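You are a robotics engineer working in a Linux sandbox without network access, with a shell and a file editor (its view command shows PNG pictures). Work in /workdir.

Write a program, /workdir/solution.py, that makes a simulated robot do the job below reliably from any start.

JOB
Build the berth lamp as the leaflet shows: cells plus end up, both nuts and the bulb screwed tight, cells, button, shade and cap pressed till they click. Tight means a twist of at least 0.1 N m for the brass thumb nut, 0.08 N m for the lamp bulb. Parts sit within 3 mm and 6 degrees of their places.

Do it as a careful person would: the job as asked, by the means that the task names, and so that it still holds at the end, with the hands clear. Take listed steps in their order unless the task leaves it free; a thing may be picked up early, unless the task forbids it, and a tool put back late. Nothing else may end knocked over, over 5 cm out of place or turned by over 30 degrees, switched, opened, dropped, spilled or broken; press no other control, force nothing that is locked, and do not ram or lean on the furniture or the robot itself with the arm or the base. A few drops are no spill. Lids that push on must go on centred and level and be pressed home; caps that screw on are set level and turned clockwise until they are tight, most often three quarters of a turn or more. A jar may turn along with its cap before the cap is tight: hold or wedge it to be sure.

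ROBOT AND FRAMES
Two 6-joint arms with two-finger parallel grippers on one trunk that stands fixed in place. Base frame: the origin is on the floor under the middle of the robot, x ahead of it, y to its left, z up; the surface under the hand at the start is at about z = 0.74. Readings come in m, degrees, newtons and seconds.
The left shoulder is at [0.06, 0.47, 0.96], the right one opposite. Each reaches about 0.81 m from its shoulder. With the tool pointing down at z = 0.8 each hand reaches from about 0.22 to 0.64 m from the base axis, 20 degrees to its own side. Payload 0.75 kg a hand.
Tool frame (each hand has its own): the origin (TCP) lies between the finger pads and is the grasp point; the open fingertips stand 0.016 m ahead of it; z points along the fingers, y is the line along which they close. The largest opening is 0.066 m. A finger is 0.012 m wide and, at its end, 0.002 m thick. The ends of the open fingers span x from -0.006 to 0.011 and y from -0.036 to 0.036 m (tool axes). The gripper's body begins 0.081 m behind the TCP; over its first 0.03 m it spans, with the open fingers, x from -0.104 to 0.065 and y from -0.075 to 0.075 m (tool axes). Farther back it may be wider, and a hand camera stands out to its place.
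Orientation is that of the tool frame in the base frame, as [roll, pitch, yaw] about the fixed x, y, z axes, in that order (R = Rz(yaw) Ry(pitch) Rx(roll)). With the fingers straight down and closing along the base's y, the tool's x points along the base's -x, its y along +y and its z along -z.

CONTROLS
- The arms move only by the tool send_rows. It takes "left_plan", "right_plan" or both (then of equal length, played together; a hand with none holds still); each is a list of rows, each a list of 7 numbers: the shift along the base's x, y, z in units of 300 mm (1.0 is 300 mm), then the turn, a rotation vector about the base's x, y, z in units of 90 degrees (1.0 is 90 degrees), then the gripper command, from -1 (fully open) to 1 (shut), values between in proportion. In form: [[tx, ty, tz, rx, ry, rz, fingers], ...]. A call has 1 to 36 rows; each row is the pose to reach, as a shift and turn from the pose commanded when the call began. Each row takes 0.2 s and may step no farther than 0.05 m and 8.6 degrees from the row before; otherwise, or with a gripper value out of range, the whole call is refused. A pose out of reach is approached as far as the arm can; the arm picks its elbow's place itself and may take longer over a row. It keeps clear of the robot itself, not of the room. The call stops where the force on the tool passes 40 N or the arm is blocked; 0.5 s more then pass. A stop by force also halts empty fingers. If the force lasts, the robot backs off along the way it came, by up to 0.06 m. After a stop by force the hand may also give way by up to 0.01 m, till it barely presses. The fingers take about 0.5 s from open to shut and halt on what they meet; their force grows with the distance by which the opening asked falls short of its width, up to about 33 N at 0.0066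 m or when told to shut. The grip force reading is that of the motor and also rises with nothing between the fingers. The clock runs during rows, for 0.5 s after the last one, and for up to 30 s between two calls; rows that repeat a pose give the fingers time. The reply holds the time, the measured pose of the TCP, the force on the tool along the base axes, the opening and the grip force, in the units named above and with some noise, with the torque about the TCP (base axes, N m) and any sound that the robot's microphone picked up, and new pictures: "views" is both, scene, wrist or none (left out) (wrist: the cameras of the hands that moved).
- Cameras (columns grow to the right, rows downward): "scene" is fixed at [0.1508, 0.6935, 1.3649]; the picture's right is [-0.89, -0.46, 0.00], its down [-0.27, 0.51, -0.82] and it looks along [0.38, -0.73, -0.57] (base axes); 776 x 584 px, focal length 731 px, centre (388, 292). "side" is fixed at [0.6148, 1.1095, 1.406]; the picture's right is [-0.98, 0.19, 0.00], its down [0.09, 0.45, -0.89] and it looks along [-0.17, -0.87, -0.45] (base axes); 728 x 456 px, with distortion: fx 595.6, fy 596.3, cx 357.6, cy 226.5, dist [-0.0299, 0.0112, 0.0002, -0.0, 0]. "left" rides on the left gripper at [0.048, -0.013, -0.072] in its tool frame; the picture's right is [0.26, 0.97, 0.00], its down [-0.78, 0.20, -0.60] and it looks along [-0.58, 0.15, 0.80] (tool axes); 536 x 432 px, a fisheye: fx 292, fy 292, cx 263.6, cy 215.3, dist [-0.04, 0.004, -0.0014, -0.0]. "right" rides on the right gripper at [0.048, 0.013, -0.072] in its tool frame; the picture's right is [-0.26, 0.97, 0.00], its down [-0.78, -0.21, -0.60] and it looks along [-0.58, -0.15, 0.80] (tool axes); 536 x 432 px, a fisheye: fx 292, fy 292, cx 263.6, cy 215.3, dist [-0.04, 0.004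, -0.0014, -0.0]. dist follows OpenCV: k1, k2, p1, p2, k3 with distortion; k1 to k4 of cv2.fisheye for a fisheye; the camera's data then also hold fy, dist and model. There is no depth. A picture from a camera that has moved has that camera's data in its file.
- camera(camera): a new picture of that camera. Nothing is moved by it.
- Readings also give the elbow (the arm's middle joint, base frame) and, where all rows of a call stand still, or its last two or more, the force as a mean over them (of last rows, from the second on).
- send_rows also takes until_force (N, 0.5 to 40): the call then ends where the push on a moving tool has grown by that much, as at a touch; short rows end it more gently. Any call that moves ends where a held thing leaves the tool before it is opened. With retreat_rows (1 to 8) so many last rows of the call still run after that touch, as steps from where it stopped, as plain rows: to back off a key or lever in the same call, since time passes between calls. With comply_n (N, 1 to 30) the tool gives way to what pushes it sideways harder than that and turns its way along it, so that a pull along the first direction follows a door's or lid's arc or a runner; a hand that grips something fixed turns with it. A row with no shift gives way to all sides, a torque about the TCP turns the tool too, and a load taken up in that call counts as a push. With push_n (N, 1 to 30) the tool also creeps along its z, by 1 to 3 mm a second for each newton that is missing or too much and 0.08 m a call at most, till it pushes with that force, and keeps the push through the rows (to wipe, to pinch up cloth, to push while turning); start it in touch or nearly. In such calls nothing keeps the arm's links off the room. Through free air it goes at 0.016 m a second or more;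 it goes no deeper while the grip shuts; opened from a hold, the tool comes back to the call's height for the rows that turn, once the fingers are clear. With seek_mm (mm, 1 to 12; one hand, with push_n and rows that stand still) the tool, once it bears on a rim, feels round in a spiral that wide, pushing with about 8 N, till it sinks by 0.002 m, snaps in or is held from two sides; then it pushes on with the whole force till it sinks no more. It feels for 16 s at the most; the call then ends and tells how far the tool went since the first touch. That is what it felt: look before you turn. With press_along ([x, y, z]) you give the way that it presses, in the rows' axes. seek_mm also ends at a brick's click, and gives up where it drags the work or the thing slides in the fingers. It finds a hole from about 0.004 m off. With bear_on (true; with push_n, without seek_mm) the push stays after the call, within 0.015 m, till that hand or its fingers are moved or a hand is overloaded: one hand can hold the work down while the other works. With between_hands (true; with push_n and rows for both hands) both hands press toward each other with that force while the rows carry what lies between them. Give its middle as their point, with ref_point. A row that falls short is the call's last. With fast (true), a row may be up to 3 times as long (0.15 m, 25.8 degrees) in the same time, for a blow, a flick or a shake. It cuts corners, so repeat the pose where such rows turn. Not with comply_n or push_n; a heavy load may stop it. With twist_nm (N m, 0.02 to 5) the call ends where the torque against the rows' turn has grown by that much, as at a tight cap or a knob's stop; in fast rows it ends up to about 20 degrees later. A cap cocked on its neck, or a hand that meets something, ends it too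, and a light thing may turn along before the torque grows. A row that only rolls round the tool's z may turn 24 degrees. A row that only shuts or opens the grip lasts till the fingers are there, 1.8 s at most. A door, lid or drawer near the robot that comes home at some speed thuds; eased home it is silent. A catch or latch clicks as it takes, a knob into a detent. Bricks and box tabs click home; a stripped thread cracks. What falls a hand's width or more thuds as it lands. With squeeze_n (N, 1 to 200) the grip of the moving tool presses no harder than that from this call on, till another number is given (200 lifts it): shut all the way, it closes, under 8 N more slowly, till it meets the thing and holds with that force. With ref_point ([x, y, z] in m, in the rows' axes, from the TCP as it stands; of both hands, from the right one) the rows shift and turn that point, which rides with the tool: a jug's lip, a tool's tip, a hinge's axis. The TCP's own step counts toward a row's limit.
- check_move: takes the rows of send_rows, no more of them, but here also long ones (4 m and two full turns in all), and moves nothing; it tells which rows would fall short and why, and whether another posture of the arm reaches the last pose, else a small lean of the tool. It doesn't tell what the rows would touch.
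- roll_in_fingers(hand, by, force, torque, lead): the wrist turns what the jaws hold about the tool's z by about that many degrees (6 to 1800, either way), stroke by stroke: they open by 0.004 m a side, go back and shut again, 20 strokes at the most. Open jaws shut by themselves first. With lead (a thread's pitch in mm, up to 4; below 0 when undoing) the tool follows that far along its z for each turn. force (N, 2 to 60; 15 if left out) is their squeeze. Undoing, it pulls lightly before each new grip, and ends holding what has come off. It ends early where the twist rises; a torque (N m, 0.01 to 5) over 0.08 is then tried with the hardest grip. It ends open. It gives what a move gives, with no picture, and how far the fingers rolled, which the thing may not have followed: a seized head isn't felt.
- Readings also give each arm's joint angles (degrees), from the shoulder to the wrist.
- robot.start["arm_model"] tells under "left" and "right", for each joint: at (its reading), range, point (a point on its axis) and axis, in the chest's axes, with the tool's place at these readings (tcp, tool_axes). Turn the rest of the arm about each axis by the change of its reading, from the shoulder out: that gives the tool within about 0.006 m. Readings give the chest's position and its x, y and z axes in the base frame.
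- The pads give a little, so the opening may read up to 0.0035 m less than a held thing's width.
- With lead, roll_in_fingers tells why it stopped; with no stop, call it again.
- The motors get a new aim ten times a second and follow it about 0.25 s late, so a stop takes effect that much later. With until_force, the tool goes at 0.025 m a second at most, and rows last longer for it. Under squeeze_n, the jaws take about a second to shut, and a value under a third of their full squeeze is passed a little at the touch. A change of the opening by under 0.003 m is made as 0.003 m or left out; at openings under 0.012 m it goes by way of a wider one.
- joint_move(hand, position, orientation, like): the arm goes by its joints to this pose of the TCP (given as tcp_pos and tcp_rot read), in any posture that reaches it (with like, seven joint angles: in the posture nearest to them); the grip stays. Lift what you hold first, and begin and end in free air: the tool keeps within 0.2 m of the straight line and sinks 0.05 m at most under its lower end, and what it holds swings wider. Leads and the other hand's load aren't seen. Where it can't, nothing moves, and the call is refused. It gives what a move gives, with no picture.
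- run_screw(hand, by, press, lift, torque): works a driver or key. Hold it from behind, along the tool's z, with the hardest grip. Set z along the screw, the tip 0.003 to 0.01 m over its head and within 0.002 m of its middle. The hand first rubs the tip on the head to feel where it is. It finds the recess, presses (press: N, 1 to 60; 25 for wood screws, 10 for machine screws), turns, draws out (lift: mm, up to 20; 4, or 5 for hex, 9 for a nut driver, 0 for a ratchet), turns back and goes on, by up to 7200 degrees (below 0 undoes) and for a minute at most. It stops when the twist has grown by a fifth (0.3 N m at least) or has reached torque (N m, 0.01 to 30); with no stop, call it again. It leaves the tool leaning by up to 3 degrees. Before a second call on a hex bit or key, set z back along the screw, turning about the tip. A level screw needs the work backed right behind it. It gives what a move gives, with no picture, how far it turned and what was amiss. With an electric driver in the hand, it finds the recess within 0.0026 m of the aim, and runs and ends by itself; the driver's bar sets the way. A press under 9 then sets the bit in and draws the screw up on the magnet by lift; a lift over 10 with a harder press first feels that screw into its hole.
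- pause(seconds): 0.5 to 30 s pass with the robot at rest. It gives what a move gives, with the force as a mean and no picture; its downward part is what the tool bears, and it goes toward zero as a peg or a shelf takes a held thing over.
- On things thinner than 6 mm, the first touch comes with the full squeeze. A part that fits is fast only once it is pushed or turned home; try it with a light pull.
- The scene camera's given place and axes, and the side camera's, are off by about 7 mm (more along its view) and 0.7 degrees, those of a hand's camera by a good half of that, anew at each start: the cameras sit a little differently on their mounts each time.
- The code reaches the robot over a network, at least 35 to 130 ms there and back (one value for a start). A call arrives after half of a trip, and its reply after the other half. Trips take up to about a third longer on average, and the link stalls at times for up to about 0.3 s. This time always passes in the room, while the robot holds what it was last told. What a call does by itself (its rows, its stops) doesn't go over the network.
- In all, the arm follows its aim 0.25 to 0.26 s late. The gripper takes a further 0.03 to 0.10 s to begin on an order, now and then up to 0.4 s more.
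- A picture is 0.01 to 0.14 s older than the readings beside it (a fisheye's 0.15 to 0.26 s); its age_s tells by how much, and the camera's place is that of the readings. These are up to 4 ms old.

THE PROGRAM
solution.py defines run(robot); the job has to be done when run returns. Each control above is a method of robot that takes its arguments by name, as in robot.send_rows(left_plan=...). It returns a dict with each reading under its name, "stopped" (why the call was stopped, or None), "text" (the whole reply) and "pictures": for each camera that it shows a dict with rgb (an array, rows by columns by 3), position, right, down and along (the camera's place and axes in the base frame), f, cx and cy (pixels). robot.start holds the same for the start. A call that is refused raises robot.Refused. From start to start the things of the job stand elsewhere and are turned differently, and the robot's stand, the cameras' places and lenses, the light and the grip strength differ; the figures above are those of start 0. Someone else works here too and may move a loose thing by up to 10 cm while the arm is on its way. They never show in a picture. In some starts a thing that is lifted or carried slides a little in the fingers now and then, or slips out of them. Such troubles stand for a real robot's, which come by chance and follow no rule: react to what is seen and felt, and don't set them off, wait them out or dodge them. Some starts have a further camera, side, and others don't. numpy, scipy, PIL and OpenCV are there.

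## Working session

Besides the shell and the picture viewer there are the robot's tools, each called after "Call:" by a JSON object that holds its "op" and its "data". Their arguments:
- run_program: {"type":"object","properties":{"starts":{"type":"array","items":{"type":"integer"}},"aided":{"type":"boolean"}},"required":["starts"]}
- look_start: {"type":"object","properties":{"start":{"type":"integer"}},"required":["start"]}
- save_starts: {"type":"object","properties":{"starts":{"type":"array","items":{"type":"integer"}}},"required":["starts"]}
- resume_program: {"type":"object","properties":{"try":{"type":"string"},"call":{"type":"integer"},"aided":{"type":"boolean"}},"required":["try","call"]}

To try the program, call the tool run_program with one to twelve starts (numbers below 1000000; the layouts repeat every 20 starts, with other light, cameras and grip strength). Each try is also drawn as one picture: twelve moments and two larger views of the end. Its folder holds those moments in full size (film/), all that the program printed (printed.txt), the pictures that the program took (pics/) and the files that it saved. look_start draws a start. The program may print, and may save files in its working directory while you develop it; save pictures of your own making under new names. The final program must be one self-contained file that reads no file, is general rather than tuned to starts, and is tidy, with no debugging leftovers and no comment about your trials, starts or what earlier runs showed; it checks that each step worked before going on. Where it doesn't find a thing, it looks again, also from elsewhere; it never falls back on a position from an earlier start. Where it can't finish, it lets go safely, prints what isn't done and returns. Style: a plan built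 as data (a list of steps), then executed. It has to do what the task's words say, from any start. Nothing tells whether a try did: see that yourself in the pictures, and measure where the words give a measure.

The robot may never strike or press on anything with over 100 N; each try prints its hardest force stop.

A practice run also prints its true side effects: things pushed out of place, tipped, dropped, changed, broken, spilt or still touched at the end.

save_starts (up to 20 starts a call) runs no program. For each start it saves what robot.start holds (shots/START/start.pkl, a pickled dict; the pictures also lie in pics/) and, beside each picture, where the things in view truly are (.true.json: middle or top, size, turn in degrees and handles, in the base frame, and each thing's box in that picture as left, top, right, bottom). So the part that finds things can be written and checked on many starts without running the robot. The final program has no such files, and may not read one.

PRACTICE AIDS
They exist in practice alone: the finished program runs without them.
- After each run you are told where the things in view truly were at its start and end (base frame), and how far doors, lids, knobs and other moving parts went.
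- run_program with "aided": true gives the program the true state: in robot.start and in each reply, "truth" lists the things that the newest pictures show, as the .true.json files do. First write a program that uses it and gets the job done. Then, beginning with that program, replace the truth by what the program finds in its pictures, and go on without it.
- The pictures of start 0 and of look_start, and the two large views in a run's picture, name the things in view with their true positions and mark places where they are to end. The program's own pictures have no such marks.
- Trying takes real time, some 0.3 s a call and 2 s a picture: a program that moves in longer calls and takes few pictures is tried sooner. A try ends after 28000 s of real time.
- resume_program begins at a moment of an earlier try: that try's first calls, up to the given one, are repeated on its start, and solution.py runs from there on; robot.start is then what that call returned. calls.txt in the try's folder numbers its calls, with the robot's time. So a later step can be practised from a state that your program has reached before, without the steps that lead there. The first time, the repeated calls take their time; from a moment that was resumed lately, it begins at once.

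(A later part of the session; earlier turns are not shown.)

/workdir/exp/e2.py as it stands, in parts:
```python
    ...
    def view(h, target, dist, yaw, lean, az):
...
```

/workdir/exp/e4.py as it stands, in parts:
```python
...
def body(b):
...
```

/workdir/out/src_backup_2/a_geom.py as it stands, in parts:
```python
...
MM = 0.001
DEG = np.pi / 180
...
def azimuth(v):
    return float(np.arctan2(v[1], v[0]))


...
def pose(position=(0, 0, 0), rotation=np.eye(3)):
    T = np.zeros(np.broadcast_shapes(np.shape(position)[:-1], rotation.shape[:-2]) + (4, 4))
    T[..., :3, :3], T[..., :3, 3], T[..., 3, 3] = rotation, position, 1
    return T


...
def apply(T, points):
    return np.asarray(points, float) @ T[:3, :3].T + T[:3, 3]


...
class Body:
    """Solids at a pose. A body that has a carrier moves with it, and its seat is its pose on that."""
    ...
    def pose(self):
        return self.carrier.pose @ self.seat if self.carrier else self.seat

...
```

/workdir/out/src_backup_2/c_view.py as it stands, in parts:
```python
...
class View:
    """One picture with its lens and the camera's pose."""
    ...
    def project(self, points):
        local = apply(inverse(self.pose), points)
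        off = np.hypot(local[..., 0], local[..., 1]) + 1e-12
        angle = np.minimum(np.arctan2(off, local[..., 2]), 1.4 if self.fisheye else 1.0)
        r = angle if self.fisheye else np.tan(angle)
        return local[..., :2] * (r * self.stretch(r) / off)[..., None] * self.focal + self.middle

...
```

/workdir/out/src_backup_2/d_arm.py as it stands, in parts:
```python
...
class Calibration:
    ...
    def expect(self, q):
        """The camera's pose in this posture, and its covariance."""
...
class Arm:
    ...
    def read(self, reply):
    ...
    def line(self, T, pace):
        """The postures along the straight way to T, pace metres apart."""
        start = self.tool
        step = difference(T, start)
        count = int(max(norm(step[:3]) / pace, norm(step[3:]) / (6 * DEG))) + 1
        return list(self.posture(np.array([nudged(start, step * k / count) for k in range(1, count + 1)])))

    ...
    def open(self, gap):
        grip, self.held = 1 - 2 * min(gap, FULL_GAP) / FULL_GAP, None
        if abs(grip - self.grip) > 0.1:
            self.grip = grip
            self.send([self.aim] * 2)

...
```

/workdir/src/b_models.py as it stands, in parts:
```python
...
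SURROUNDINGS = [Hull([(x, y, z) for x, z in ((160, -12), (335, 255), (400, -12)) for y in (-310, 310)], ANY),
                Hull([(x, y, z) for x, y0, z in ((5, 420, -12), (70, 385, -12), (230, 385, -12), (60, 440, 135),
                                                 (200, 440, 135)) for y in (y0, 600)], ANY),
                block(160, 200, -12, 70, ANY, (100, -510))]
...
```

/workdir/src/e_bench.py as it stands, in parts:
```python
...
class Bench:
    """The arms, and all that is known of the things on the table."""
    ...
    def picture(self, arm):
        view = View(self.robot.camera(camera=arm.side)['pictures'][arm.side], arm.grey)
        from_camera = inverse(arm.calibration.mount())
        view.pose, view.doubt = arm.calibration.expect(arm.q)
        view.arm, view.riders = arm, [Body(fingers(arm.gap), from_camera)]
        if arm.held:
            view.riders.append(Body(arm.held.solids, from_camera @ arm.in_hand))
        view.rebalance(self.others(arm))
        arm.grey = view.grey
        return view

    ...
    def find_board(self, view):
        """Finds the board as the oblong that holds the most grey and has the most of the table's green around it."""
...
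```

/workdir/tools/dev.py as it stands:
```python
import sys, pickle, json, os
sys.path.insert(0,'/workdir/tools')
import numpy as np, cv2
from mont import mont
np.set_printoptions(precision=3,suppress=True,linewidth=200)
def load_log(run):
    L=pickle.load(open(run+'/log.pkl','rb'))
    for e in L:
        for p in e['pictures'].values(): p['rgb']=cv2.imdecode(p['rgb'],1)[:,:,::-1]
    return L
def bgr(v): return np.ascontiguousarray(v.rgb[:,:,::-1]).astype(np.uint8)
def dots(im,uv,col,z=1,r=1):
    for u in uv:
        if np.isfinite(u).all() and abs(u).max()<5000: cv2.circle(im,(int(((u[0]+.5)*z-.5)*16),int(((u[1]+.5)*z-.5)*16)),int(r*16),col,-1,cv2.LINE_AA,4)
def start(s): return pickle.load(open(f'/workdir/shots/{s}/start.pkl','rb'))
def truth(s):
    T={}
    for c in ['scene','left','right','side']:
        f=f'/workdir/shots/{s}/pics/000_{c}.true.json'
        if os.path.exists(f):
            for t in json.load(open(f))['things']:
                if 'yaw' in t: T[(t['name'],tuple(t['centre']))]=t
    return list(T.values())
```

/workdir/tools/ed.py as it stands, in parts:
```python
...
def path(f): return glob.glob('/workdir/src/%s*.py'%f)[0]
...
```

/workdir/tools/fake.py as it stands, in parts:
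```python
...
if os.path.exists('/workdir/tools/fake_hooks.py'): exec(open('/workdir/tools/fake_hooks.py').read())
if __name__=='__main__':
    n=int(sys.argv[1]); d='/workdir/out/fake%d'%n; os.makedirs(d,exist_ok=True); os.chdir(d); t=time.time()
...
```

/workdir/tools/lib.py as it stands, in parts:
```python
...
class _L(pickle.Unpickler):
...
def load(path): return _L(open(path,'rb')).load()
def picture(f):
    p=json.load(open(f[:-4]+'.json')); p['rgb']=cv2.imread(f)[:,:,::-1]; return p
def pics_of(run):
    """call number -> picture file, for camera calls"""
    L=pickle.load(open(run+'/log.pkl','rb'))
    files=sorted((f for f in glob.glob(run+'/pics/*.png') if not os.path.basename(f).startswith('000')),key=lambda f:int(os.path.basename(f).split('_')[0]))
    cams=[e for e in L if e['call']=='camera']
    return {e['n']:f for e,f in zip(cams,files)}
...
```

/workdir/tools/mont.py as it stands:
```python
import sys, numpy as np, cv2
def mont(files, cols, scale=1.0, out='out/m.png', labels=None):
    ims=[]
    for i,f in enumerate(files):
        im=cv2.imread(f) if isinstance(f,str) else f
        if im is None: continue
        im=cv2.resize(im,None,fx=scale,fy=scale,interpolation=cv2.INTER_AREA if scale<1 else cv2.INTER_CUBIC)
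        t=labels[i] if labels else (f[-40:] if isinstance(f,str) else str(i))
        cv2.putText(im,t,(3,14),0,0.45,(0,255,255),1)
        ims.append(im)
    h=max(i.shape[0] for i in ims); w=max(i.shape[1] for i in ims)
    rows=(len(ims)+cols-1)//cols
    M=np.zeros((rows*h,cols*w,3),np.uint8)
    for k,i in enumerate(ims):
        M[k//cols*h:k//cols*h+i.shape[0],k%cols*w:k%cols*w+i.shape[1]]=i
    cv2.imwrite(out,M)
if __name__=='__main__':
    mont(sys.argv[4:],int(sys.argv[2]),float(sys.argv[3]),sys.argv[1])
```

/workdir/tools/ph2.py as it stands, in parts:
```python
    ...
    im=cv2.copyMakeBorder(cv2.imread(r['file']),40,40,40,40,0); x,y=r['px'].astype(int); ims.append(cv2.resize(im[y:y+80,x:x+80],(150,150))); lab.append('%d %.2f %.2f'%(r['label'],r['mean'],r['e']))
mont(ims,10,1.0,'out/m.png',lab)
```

```bash
cd /workdir; export OPENBLAS_NUM_THREADS=1; cat > tools/sur.py <<'EOF'
exec(open('/workdir/tools/lib.py').read())
run=sys.argv[1]
P=pics_of(run); LK=load(run+'/looks.pkl')
import io
b=load(sorted(glob.glob(run+'/state_*.pkl'),key=lambda f:int(f.split('_')[-1][:-4]))[-1])
print('board',b.board.place, azimuth(b.board.pose[:3,0])/DEG)
for p in b.parts: print(p.kind.name,p.middle/MM,p.tilt/DEG)
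print(sorted(P))
EOF
python tools/sur.py runs/025_start19; tail -60 runs/025_start19/detail.txt; ls runs/025_start19/film
```

```text
board [0.55 0.04 0.75] 0.1620231490169865
contact plate [332.48  36.61 807.38] 0.48356676327850473
cell [358.42  36.27 773.18] 0.48356676327850473
cell [332.43  36.89 773.23] 0.4835667632792584
cell [306.44  37.52 773.27] 0.48356676327850473
lamp foot [332.43  36.87 776.53] 0.48356676327850473
lamp shade [ 622.44 -114.47  815.11] 0.5769629920894881
lamp bulb [ 463.6  -306.84  752.16] 89.98728298842794
shade cap [381.64 -58.03 750.35] 0.08562715449146381
thumb nut [333.45  76.54 814.06] 0.48356676327850473
button [ 410.93 -272.86  747.98] 0.05756853310145448
thumb nut [740.73 324.57 748.69] 89.99183918988075
[1, 7, 9, 11, 13, 15, 18, 21, 24, 27, 30, 33, 35, 38, 40, 62, 65, 68, 75, 78, 87, 90, 98, 100, 102, 104, 115, 125, 128, 136, 138, 147, 150, 157, 159, 161, 164, 172, 180, 191, 194, 203, 207, 216, 219, 226, 228, 236, 239, 246, 248, 257, 260, 268, 270, 272, 279, 291, 299, 311, 314, 320, 322, 324, 326, 332, 336, 339, 342, 349, 351, 360, 363, 372, 374, 376, 378, 384, 402, 425, 449, 474, 495, 519, 541, 558, 562, 566, 570, 574, 578, 582, 586, 590, 594]
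[546 976s]       tq7 0.15 gap 16.5 [334.55  73.16 832.35] 
[547 978s]       tq7 0.23 gap 16.5 [334.25  72.85 832.23] 
[548 979s]       tq7 0.24 gap 16.7 [333.83  72.16 831.9 ] 
[549 980s]       tq7 0.17 gap 16.7 [333.38  72.25 831.72] 
[550 982s]       tq7 0.12 gap 16.5 [332.66  71.82 831.32] 
[551 983s]       tq7 0.23 gap 16.5 [332.17  71.52 831.06] 
[552 984s]    twist 0.24
[555 988s] left nut 61.6 (0, 40, 74, 0, -174)
[555 988s] CHECKPOINT done left nut
[558 994s]    look left share 0.79 board 157/198 lamp 0/0 corr [-0.25  0.02 -0.04  0.01  0.02 -0.03] foot [332.38  37.17 740.13] -1.4
[558 994s] inspect thumb nut True [738.77 325.23 748.87] tilt 90 moved [-1.96  0.66  0.18]
[558 994s] stage thumb nut
[558 994s] plan thumb nut [738.77 325.23 748.87] tilt 90 left cost 769.0 lean 46
[558 994s] FAILED there is no room to take the thumb nut
[562 1000s]    look left share 0.76 board 159/208 lamp 0/0 corr [ 0.18 -0.01 -0.01  0.01 -0.03  0.01] foot [332.38  37.17 740.13] -1.4
[562 1000s] inspect thumb nut True [738.64 325.14 748.82] tilt 90 moved [-0.12 -0.09 -0.05]
[562 1000s] stage thumb nut
[562 1000s] plan thumb nut [738.64 325.14 748.82] tilt 90 left cost 764.6 lean 46
[562 1000s] FAILED there is no room to take the thumb nut
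[566 1007s]    look left share 0.79 board 161/204 lamp 0/0 corr [-0.18 -0.01  0.01  0.    0.02 -0.02] foot [332.38  37.17 740.13] -1.4
[566 1007s] inspect thumb nut True [738.67 325.26 748.94] tilt 90 moved [0.02 0.12 0.12]
[566 1007s] stage thumb nut
[566 1007s] plan thumb nut [738.67 325.26 748.94] tilt 90 left cost 763.1 lean 46
[566 1007s] FAILED there is no room to take the thumb nut
[570 1014s]    look left share 0.79 board 157/200 lamp 0/0 corr [-0.07  0.   -0.    0.    0.   -0.02] foot [332.38  37.17 740.13] -1.4
[570 1014s] inspect thumb nut True [738.72 325.35 749.1 ] tilt 90 moved [0.06 0.08 0.16]
[570 1014s] stage thumb nut
[570 1014s] plan thumb nut [738.72 325.35 749.1 ] tilt 90 left cost 763.7 lean 46
[570 1014s] FAILED there is no room to take the thumb nut
[574 1021s]    look left share 0.77 board 153/199 lamp 0/0 corr [-0.02 -0.   -0.01  0.   -0.   -0.  ] foot [332.38  37.17 740.13] -1.4
[574 1021s] inspect thumb nut True [738.72 325.29 749.28] tilt 90 moved [-0.   -0.05  0.18]
[574 1021s] stage thumb nut
[574 1021s] plan thumb nut [738.72 325.29 749.28] tilt 90 left cost 779.6 lean 46
[574 1021s] FAILED there is no room to take the thumb nut
[578 1027s]    look left share 0.81 board 162/200 lamp 0/0 corr [-0.23  0.01  0.05 -0.    0.02 -0.03] foot [332.38  37.17 740.13] -1.4
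[578 1027s] inspect thumb nut True [738.74 325.51 749.39] tilt 89 moved [0.02 0.21 0.1 ]
[578 1027s] stage thumb nut
[578 1027s] plan thumb nut [738.74 325.51 749.39] tilt 89 left cost 792.4 lean 46
[578 1027s] FAILED there is no room to take the thumb nut
[582 1034s]    look left share 0.78 board 150/192 lamp 0/0 corr [ 0.07  0.03 -0.01  0.   -0.    0.02] foot [332.38  37.17 740.13] -1.4
[582 1034s] inspect thumb nut True [738.65 325.09 748.95] tilt 90 moved [-0.09 -0.41 -0.44]
[582 1034s] stage thumb nut
[582 1034s] plan thumb nut [738.65 325.09 748.95] tilt 90 left cost 759.7 lean 46
[582 1034s] FAILED there is no room to take the thumb nut
[586 1041s]    look left share 0.78 board 159/205 lamp 0/0 corr [-0.01  0.   -0.02  0.01 -0.   -0.01] foot [332.38  37.17 740.13] -1.4
[586 1041s] inspect thumb nut True [738.78 325.01 749.16] tilt 90 moved [ 0.13 -0.09  0.21]
[586 1041s] stage thumb nut
[586 1041s] plan thumb nut [738.78 325.01 749.16] tilt 90 left cost 771.8 lean 46
[586 1041s] FAILED there is no room to take the thumb nut
[590 1048s]    look left share 0.78 board 156/200 lamp 0/0 corr [ 0.12 -0.01 -0.01 -0.   -0.01  0.02] foot [332.38  37.17 740.13] -1.4
[590 1048s] inspect thumb nut True [738.36 325.79 749.28] tilt 89 moved [-0.42  0.78  0.12]
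[590 1048s] stage thumb nut
[590 1048s] plan thumb nut [738.36 325.79 749.28] tilt 89 left cost 781.4 lean 46
[590 1048s] FAILED there is no room to take the thumb nut
[594 1054s]    look left share 0.79 board 145/184 lamp 0/0 corr [ 0.07  0.09 -0.06 -0.   -0.    0.  ] foot [332.38  37.17 740.13] -1.4
[594 1054s] inspect thumb nut True [738.5  325.66 749.41] tilt 89 moved [ 0.14 -0.14  0.13]
[594 1054s] stage thumb nut
[594 1054s] plan thumb nut [738.5  325.66 749.41] tilt 89 left cost 791.8 lean 46
[594 1054s] FAILED there is no room to take the thumb nut
[597 1065s] cpu 62.0023638
00_0s.png
01_49s.png
02_83s.png
03_127s.png
04_181s.png
05_254s.png
06_319s.png
07_460s.png
08_635s.png
09_827s.png
10_919s.png
11_1065s.png
```

View /workdir/runs/025_start19/film/00_0s.png

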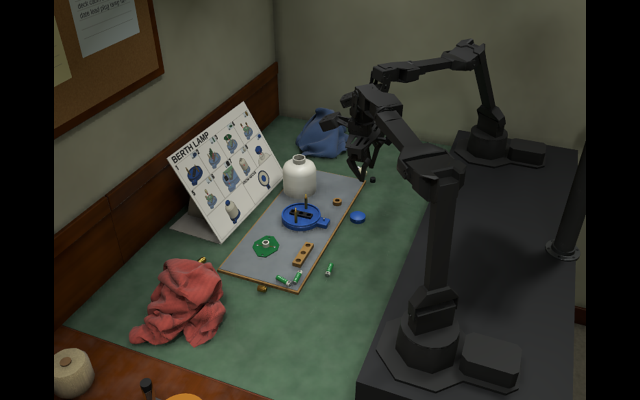

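```bash
cd /workdir; export OPENBLAS_NUM_THREADS=1; python - <<'EOF'
exec(open('/workdir/tools/lib.py').read())
for n in (0,15,19):
    print(n)
    for c in ('scene','side'):
        f=f'shots/{n}/pics/000_{c}.true.json'
        if os.path.exists(f):
            for t in json.load(open(f))['things']: print('  ',c,{k:v for k,v in t.items() if k!='box'})
            break
EOF
```

```text
0
   scene {'name': 'contact plate', 'centre': [0.593, 0.14, 0.76], 'size': [0.096, 0.076, 0.017], 'yaw': -78.0, 'tilt': 0, 'foot_top_z': [0.752, 0.769]}
   scene {'name': 'green cell', 'centre': [0.498, 0.324, 0.747], 'size': [0.014, 0.014, 0.05], 'yaw': -95.0, 'tilt': 90, 'foot_top_z': [0.74, 0.754]}
   scene {'name': 'green cell', 'centre': [0.473, 0.14, 0.78], 'size': [0.014, 0.014, 0.05], 'yaw': -90.0, 'tilt': 0, 'foot_top_z': [0.755, 0.805]}
   scene {'name': 'green cell', 'centre': [0.375, 0.057, 0.747], 'size': [0.014, 0.014, 0.05], 'yaw': 47.0, 'tilt': 90, 'foot_top_z': [0.74, 0.754]}
   scene {'name': 'brass thumb nut', 'centre': [0.436, 0.301, 0.749], 'size': [0.018, 0.018, 0.024], 'yaw': 21.0, 'tilt': 90, 'foot_top_z': [0.74, 0.758]}
   scene {'name': 'brass thumb nut', 'centre': [0.56, 0.246, 0.761], 'size': [0.018, 0.018, 0.024], 'yaw': -124.0, 'tilt': 90, 'foot_top_z': [0.752, 0.77]}
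   scene {'name': 'lamp bulb', 'centre': [0.416, -0.329, 0.752], 'size': [0.025, 0.025, 0.055], 'yaw': 140.0, 'tilt': 90, 'foot_top_z': [0.74, 0.765]}
   scene {'name': 'dimmer button', 'centre': [0.415, -0.153, 0.748], 'size': [0.02, 0.02, 0.016], 'yaw': 69.0, 'tilt': 0, 'foot_top_z': [0.74, 0.756]}
   scene {'name': 'lamp shade', 'centre': [0.598, -0.17, 0.815], 'size': [0.112, 0.112, 0.126], 'yaw': -90.0, 'tilt': 0, 'foot_top_z': [0.752, 0.878]}
   scene {'name': 'shade cap', 'centre': [0.44, -0.256, 0.762], 'size': [0.05, 0.05, 0.021], 'yaw': 103.0, 'tilt': 0, 'foot_top_z': [0.752, 0.773]}
   scene {'name': 'lamp foot', 'centre': [0.533, -0.02, 0.789], 'size': [0.124, 0.154, 0.073], 'yaw': -90.0, 'tilt': 0, 'foot_top_z': [0.752, 0.825]}
   scene {'name': 'lamp parts board', 'centre': [0.553, -0.02, 0.753], 'size': [0.6, 0.25, 0.026], 'yaw': -90.0, 'tilt': 0, 'foot_top_z': [0.74, 0.766]}
15
   scene {'name': 'contact plate', 'centre': [0.643, 0.14, 0.76], 'size': [0.096, 0.076, 0.017], 'yaw': -78.0, 'tilt': 0, 'foot_top_z': [0.752, 0.769]}
   scene {'name': 'green cell', 'centre': [0.52, 0.268, 0.759], 'size': [0.014, 0.014, 0.05], 'yaw': -2.0, 'tilt': 90, 'foot_top_z': [0.751, 0.767]}
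   scene {'name': 'green cell', 'centre': [0.523, 0.14, 0.78], 'size': [0.014, 0.014, 0.05], 'yaw': -90.0, 'tilt': 0, 'foot_top_z': [0.755, 0.805]}
   scene {'name': 'green cell', 'centre': [0.438, -0.011, 0.747], 'size': [0.014, 0.014, 0.05], 'yaw': 16.0, 'tilt': 90, 'foot_top_z': [0.738, 0.756]}
   scene {'name': 'brass thumb nut', 'centre': [0.539, 0.212, 0.761], 'size': [0.018, 0.018, 0.024], 'yaw': -32.0, 'tilt': 90, 'foot_top_z': [0.75, 0.772]}
   scene {'name': 'brass thumb nut', 'centre': [0.61, 0.229, 0.761], 'size': [0.018, 0.018, 0.024], 'yaw': -83.0, 'tilt': 90, 'foot_top_z': [0.751, 0.771]}
   scene {'name': 'lamp bulb', 'centre': [0.625, -0.301, 0.765], 'size': [0.025, 0.025, 0.055], 'yaw': -72.0, 'tilt': 90, 'foot_top_z': [0.749, 0.78]}
   scene {'name': 'dimmer button', 'centre': [0.529, -0.366, 0.748], 'size': [0.02, 0.02, 0.016], 'yaw': 23.0, 'tilt': 0, 'foot_top_z': [0.74, 0.756]}
   scene {'name': 'lamp shade', 'centre': [0.66, -0.185, 0.815], 'size': [0.112, 0.112, 0.126], 'yaw': 178.0, 'tilt': 0, 'foot_top_z': [0.752, 0.878]}
   scene {'name': 'shade cap', 'centre': [0.444, -0.101, 0.75], 'size': [0.05, 0.05, 0.021], 'yaw': -93.0, 'tilt': 0, 'foot_top_z': [0.74, 0.761]}
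   scene {'name': 'red tape gun', 'centre': [0.507, 0.719, 0.769], 'size': [0.307, 0.125, 0.058], 'yaw': 10.0, 'tilt': 0, 'foot_top_z': [0.74, 0.798], 'handles': [[0.418, 0.686, 0.769]]}
   scene {'name': 'brown carton right bottom flap', 'centre': [0.398, 0.935, 0.744], 'handles': [[0.368, 0.959, 0.744]], 'moves': 'turns', 'axis': [0.0, 1.0, -0.03], 'pivot': [0.436, 0.935, 0.744], 'now': -0.0, 'shut_open': [90.0, 0.0]}
   scene {'name': 'brown carton back bottom flap', 'centre': [0.394, 0.97, 0.751], 'handles': [[0.364, 0.935, 0.751]], 'moves': 'turns', 'axis': [0.0, -1.0, 0.0], 'pivot': [0.432, 0.97, 0.751], 'now': 0.0, 'shut_open': [90.0, 0.0]}
   scene {'name': 'brown carton right wall', 'centre': [0.483, 0.935, 0.744], 'moves': 'turns', 'axis': [-1.0, 0.0, 0.0], 'pivot': [0.483, 1.01, 0.743], 'now': 2.0, 'shut_open': [90.0, 0.0]}
   scene {'name': 'brown carton back wall', 'centre': [0.483, 0.97, 0.751], 'moves': 'turns', 'axis': [-1.0, 0.0, 0.0], 'pivot': [0.483, 0.86, 0.749], 'now': 178.0, 'shut_open': [90.0, 0.0]}
   scene {'name': 'brown carton back top flap', 'centre': [0.571, 0.97, 0.751], 'handles': [[0.601, 0.97, 0.751]], 'moves': 'turns', 'axis': [0.0, 1.0, 0.0], 'pivot': [0.533, 0.97, 0.751], 'now': 0.0, 'shut_open': [90.0, 0.0]}
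19
   scene {'name': 'contact plate', 'centre': [0.593, 0.19, 0.76], 'size': [0.096, 0.076, 0.017], 'yaw': -78.0, 'tilt': 0, 'foot_top_z': [0.752, 0.769]}
   scene {'name': 'green cell', 'centre': [0.479, 0.311, 0.759], 'size': [0.014, 0.014, 0.05], 'yaw': -99.0, 'tilt': 90, 'foot_top_z': [0.752, 0.766]}
   scene {'name': 'green cell', 'centre': [0.45, 0.284, 0.759], 'size': [0.014, 0.014, 0.05], 'yaw': 5.0, 'tilt': 90, 'foot_top_z': [0.752, 0.766]}
   scene {'name': 'green cell', 'centre': [0.384, 0.212, 0.747], 'size': [0.014, 0.014, 0.05], 'yaw': -83.0, 'tilt': 90, 'foot_top_z': [0.74, 0.754]}
   scene {'name': 'brass thumb nut', 'centre': [0.525, 0.351, 0.749], 'size': [0.018, 0.018, 0.024], 'yaw': -175.0, 'tilt': 90, 'foot_top_z': [0.74, 0.758]}
   scene {'name': 'brass thumb nut', 'centre': [0.738, 0.313, 0.749], 'size': [0.018, 0.018, 0.024], 'yaw': -15.0, 'tilt': 90, 'foot_top_z': [0.74, 0.758]}
   scene {'name': 'lamp bulb', 'centre': [0.462, -0.319, 0.752], 'size': [0.025, 0.025, 0.055], 'yaw': -43.0, 'tilt': 90, 'foot_top_z': [0.74, 0.765]}
   scene {'name': 'dimmer button', 'centre': [0.409, -0.285, 0.748], 'size': [0.02, 0.02, 0.016], 'yaw': 162.0, 'tilt': 0, 'foot_top_z': [0.74, 0.756]}
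   scene {'name': 'lamp shade', 'centre': [0.621, -0.128, 0.815], 'size': [0.112, 0.112, 0.126], 'yaw': 100.0, 'tilt': 0, 'foot_top_z': [0.752, 0.878]}
   scene {'name': 'shade cap', 'centre': [0.388, -0.053, 0.75], 'size': [0.05, 0.05, 0.021], 'yaw': 162.0, 'tilt': 0, 'foot_top_z': [0.74, 0.761]}
   scene {'name': 'lamp foot', 'centre': [0.533, 0.03, 0.789], 'size': [0.124, 0.154, 0.073], 'yaw': -90.0, 'tilt': 0, 'foot_top_z': [0.752, 0.825]}
   scene {'name': 'lamp parts board', 'centre': [0.553, 0.03, 0.753], 'size': [0.6, 0.25, 0.026], 'yaw': -90.0, 'tilt': 0, 'foot_top_z': [0.74, 0.766]}
```

```bash
cd /workdir; export OPENBLAS_NUM_THREADS=1; cat > tools/sur2.py <<'EOF'
exec(open('/workdir/tools/lib.py').read())
import io
def hull_lines(im,view,body,z=1,col=(0,255,255)):
    for s in body.solids:
        for (i,j),_ in s.lines:
            a,b=s.corners[i]+s.at,s.corners[j]+s.at
            pts=apply(body.pose,np.linspace(a,b,80))
            ok=((pts-view.eye)@view.pose[:3,2])>0.02
            px=view.project(pts[ok]); dots(im,px,col,z,0.8)
if __name__=='__main__':
    run=sys.argv[1]; P=pics_of(run); LK=load(run+'/looks.pkl'); ims=[]
    for n in map(int,sys.argv[2:]):
        b=_L(io.BytesIO(LK[n][0])).load(); arm=b.arms[LK[n][1]=='right']
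        v=View(picture(P[n]),arm.grey); v.pose,_=arm.calibration.expect(arm.q)
        im=cv2.resize(np.clip(v.rgb[:,:,::-1]*1.3,0,255).astype(np.uint8),None,fx=1.4,fy=1.4,interpolation=cv2.INTER_CUBIC)
        hull_lines(im,v,Body(SURROUNDINGS,b.board.pose),1.4); cv2.putText(im,str(n),(5,20),0,.7,(255,255,255),2); ims.append(im)
    while len(ims)%2: ims.append(ims[0]*0)
    cv2.imwrite('out/m.png',np.vstack([np.hstack(ims[k:k+2]) for k in range(0,len(ims),2)]))
EOF
grep -n "survey\|look" runs/025_start19/detail.txt | head -30; python tools/sur2.py runs/025_start19 15 27 33 558 && echo ok
```

```text
1:[15 22s]    look left share 0.76 board 338/447 lamp 0/0 corr [-2.5   8.75  1.59 -1.87  0.32 -0.47]
2:[15 22s] survey [473.04 222.68 752.  ] missing ['lamp foot', 'shade cap', 'lamp shade', 'lamp bulb', 'button', 'thumb nut', 'thumb nut']
3:[18 40s]    look right share 0.79 board 385/487 lamp 0/0 corr [-0.2  11.29 -0.2  -0.05  1.56  4.47]
4:[18 40s] survey [ 473.04 -137.32  752.  ] missing ['shade cap', 'button', 'thumb nut', 'thumb nut']
5:[21 54s]    look left share 0.81 board 235/308 lamp 301/352 corr [ 1.81  0.84 -0.02  0.26  0.23 -0.07] foot [548.45  42.12 752.02] 0.4
6:[21 54s] survey [383.04  92.68 752.  ] missing ['shade cap', 'button', 'thumb nut', 'thumb nut']
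7:[24 65s]    look right share 0.86 board 203/244 lamp 314/360 corr [3.85 2.46 0.49 0.28 0.03 0.09] foot [548.3   42.36 752.02] 0.2
8:[24 65s] survey [383.04  -7.32 752.  ] missing ['button', 'thumb nut', 'thumb nut']
9:[27 78s]    look left share 0.83 board 149/179 lamp 0/0 corr [ 0.02 -0.13 -0.37 -0.1  -0.02 -0.09] foot [548.3   42.36 752.02] 0.2
10:[27 78s] survey [453.04 372.68 752.  ] missing ['button', 'thumb nut']
11:[30 86s]    look right share 0.88 board 145/165 lamp 0/0 corr [ 0.18 -0.26  0.03 -0.02 -0.01  0.  ] foot [548.3   42.36 752.02] 0.2
12:[30 86s] survey [ 453.04 -287.32  752.  ] missing ['thumb nut']
13:[33 96s]    look left share 0.77 board 175/226 lamp 18/25 corr [-0.71  2.61 -0.52  0.04  0.23 -0.16] foot [548.42  42.42 752.01] 0.2
14:[33 96s] survey [633.04 292.68 752.  ] missing []
15:[35 101s]    look left share 0.80 board 193/287 lamp 497/575 corr [ 0.49  0.05 -1.4   0.15  0.13 -0.04] foot [548.41  42.43 752.02] 0.2
18:[38 107s]    look left share 0.83 board 94/143 lamp 441/505 corr [ 0.77  0.55 -0.35  0.01  0.13  0.08] foot [548.19  42.37 752.01] 0.2
19:[40 109s]    look left share 0.84 board 37/50 lamp 528/625 corr [-0.05  0.21 -0.34 -0.07 -0.02 -0.  ] foot [548.2   42.14 752.03] 0.1
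23:[62 143s]    look left share 0.88 board 64/83 lamp 380/423 corr [-0.02 -0.03  0.24 -0.01  0.05 -0.02] foot [330.26  36.08 740.  ] 0.7
26:[65 150s]    look left share 0.84 board 234/279 lamp 23/28 corr [-0.17  0.07  0.45  0.01  0.09  0.07] foot [330.26  36.43 740.  ] 0.7
30:[68 162s]    look left share 0.89 board 156/167 lamp 170/198 corr [-0.42  0.78  0.18  0.    0.06 -0.02] foot [330.46  36.35 739.99] 0.7
35:[75 172s]    look left share 0.89 board 179/190 lamp 189/224 corr [-0.09 -0.06  0.14 -0.04  0.03 -0.02] foot [330.65  36.51 739.96] 0.6
38:[78 184s]    look left share 0.78 board 162/200 lamp 57/81 corr [-0.11  0.04  0.3  -0.06  0.11 -0.05] foot [330.68  36.56 739.95] 0.6
42:[87 199s]    look left share 0.88 board 213/225 lamp 432/511 corr [ 0.07  0.2   0.11  0.    0.02 -0.01] foot [330.71  36.58 739.94] 0.6
45:[90 205s]    look left share 0.74 board 183/251 lamp 19/22 corr [-0.31  0.12  0.27  0.02  0.03 -0.02] foot [330.73  36.59 739.94] 0.6
50:[98 216s]    look left share 0.70 board 123/193 lamp 103/131 corr [-0.   -0.11 -0.01 -0.01  0.04  0.02] foot [330.61  36.69 739.93] 0.5
53:[100 221s]    look left share 0.89 board 201/246 lamp 416/445 corr [ 0.58 -0.28 -0.04 -0.05 -0.06 -0.01] foot [330.59  36.67 739.96] 0.5
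56:[102 223s]    look left share 0.91 board 206/235 lamp 421/456 corr [-0.   -0.01 -0.09 -0.01  0.    0.01] foot [330.62  36.64 739.98] 0.4
60:[104 225s]    look left share 0.90 board 191/234 lamp 433/460 corr [ 0.07  0.08  0.02 -0.    0.   -0.  ] foot [330.61  36.54 739.98] 0.4
67:[115 242s]    look left share 0.88 board 151/193 lamp 477/519 corr [-0.   -0.08  0.01 -0.04  0.   -0.02] foot [330.65  36.67 739.99] 0.4
76:[125 259s]    look left share 0.80 board 208/259 lamp 0/0 corr [ 0.03  0.32  0.29  0.06 -0.    0.02] foot [330.65  36.67 739.99] 0.4
ok
```

View /workdir/out/m.png

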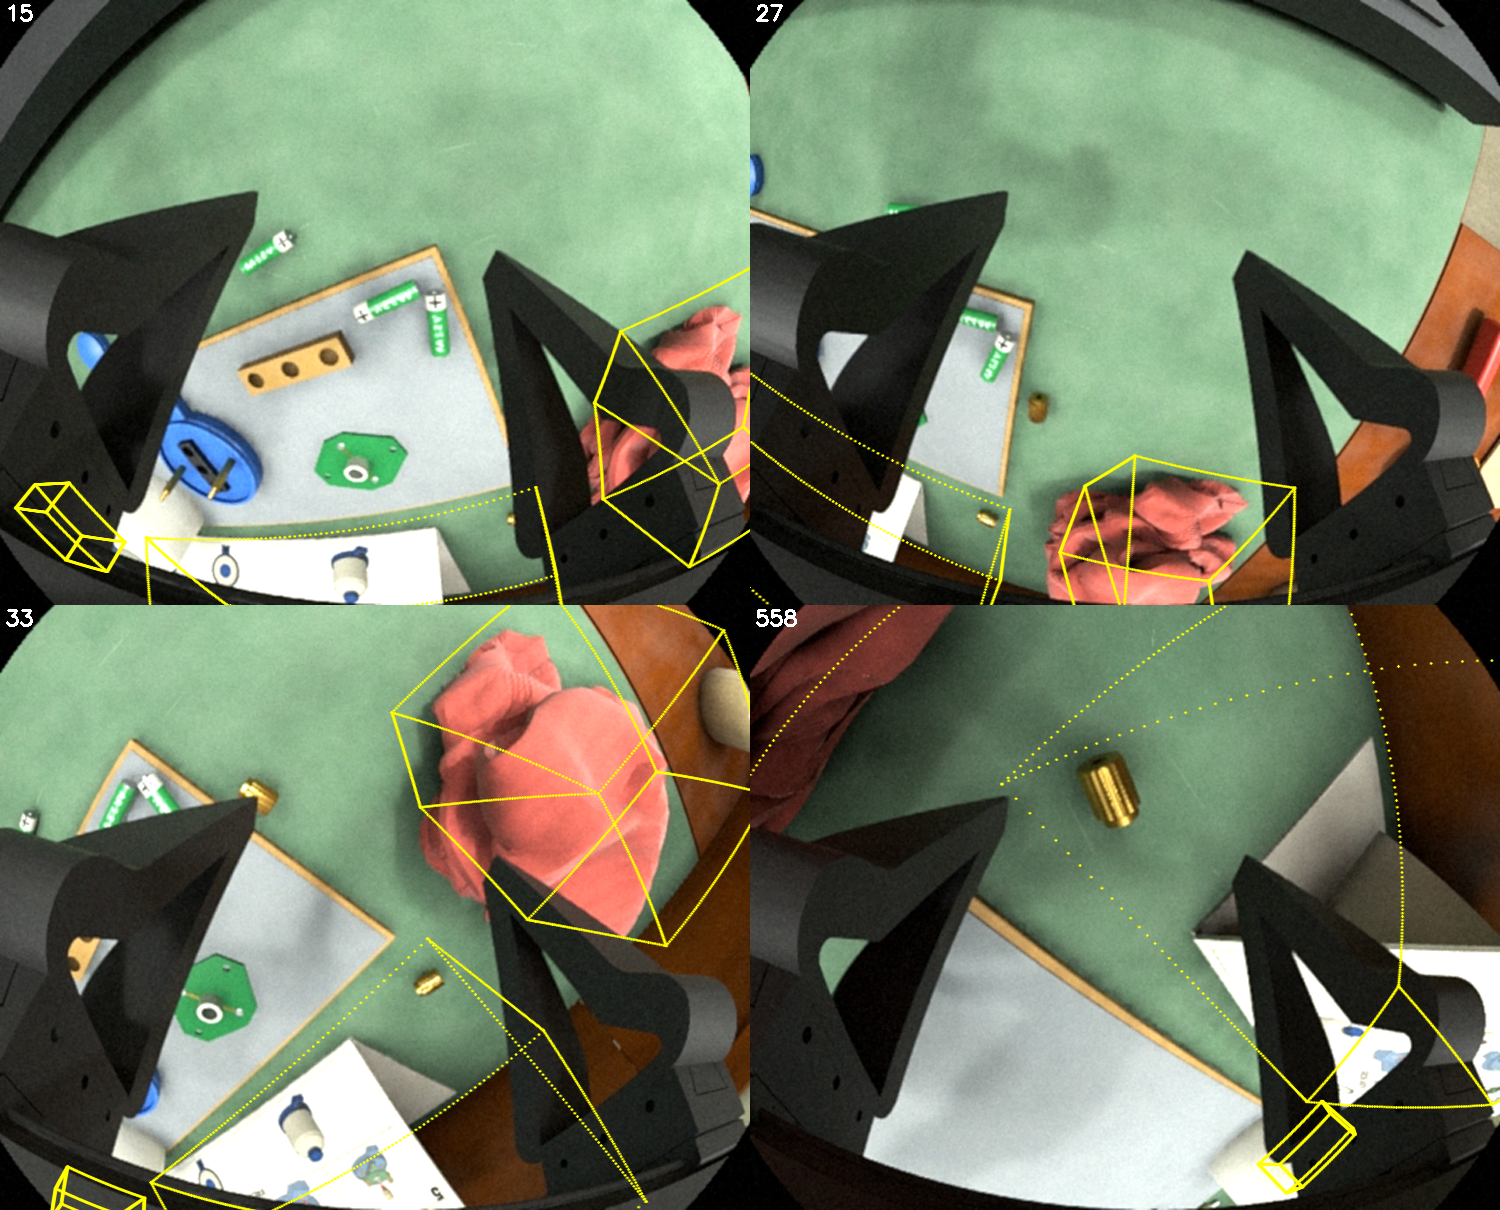

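```bash
cd /workdir; export OPENBLAS_NUM_THREADS=1; cat > tools/sur3.py <<'EOF'
exec(open('/workdir/tools/sur2.py').read().split("if __name__")[0])
class R: pass
ims=[]
for n in range(20):
    r=R(); r.start=start(n); b=Bench(r); v=View(r.start['pictures']['scene']); b.find_board(v)
    print(n,b.board.place/MM,azimuth(b.board.pose[:3,0])/DEG)
    xs,ys=np.meshgrid(np.arange(450,-300,-2.5),np.arange(650,-650,-2.5),indexing='ij')
    pts=apply(b.board.pose,np.stack([xs,ys,0*xs-12],-1).reshape(-1,3)*MM)
    px=v.project(pts).reshape(*xs.shape,2).astype(np.float32)
    im=cv2.remap(np.clip(v.rgb[:,:,::-1]*1.3,0,255).astype(np.uint8),px[...,0],px[...,1],cv2.INTER_LINEAR)
    P=lambda x,y:(int((650-y)/2.5),int((450-x)/2.5))
    for y in range(-600,700,100): cv2.line(im,P(450,y),P(100,y),(0,255,255) if y in(200,-200) else (90,90,90),1)
    cv2.line(im,P(160,650),P(160,-650),(0,255,255),1)
    cv2.putText(im,str(n),(5,290),0,.7,(255,255,255),2); ims.append(im)
for h in (0,1):
    sub=ims[12*h:12*h+12]
    while len(sub)%3: sub.append(sub[0]*0)
    cv2.imwrite(f'out/m{h}.png',np.vstack([np.hstack(sub[k:k+3]) for k in range(0,len(sub),3)]))
EOF
python tools/sur3.py
```

```text
0 [560.87 -23.5  752.  ] 0.09577961068946941
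1 [554.36  32.91 752.  ] 0.1312722348378948
2 [566.69  28.13 752.  ] 0.3568377840815433
3 [558.63 -14.41 752.  ] 0.42256217245823613
4 [546.48  38.07 752.  ] 0.07457300425156979
5 [568.56  36.94 752.  ] 0.04851202676996472
6 [560.13 -68.65 752.  ] 0.2876436506169768
7 [544.66  22.28 752.  ] -1.4462612287418442
8 [563.55 -28.08 752.  ] 0.13121718667435542
9 [563.64  34.18 752.  ] 0.2968805840750048
10 [561.51 -71.59 752.  ] -0.5441048027158271
11 [563.28  26.72 752.  ] 0.2614621015323558
12 [558.94  33.3  752.  ] 0.28880402280889217
13 [556.17  24.62 752.  ] 0.1612965476958276
14 [550.67  40.44 752.  ] 0.03531973064188355
15 [604.21 -26.55 752.  ] -0.1388230940631128
16 [555.63  25.12 752.  ] 0.2358553847731179
17 [553.63  34.81 752.  ] -0.03352905559625037
18 [550.35  33.12 752.  ] -0.07364140329803026
19 [552.65  42.92 752.  ] 0.16102224810179466
```

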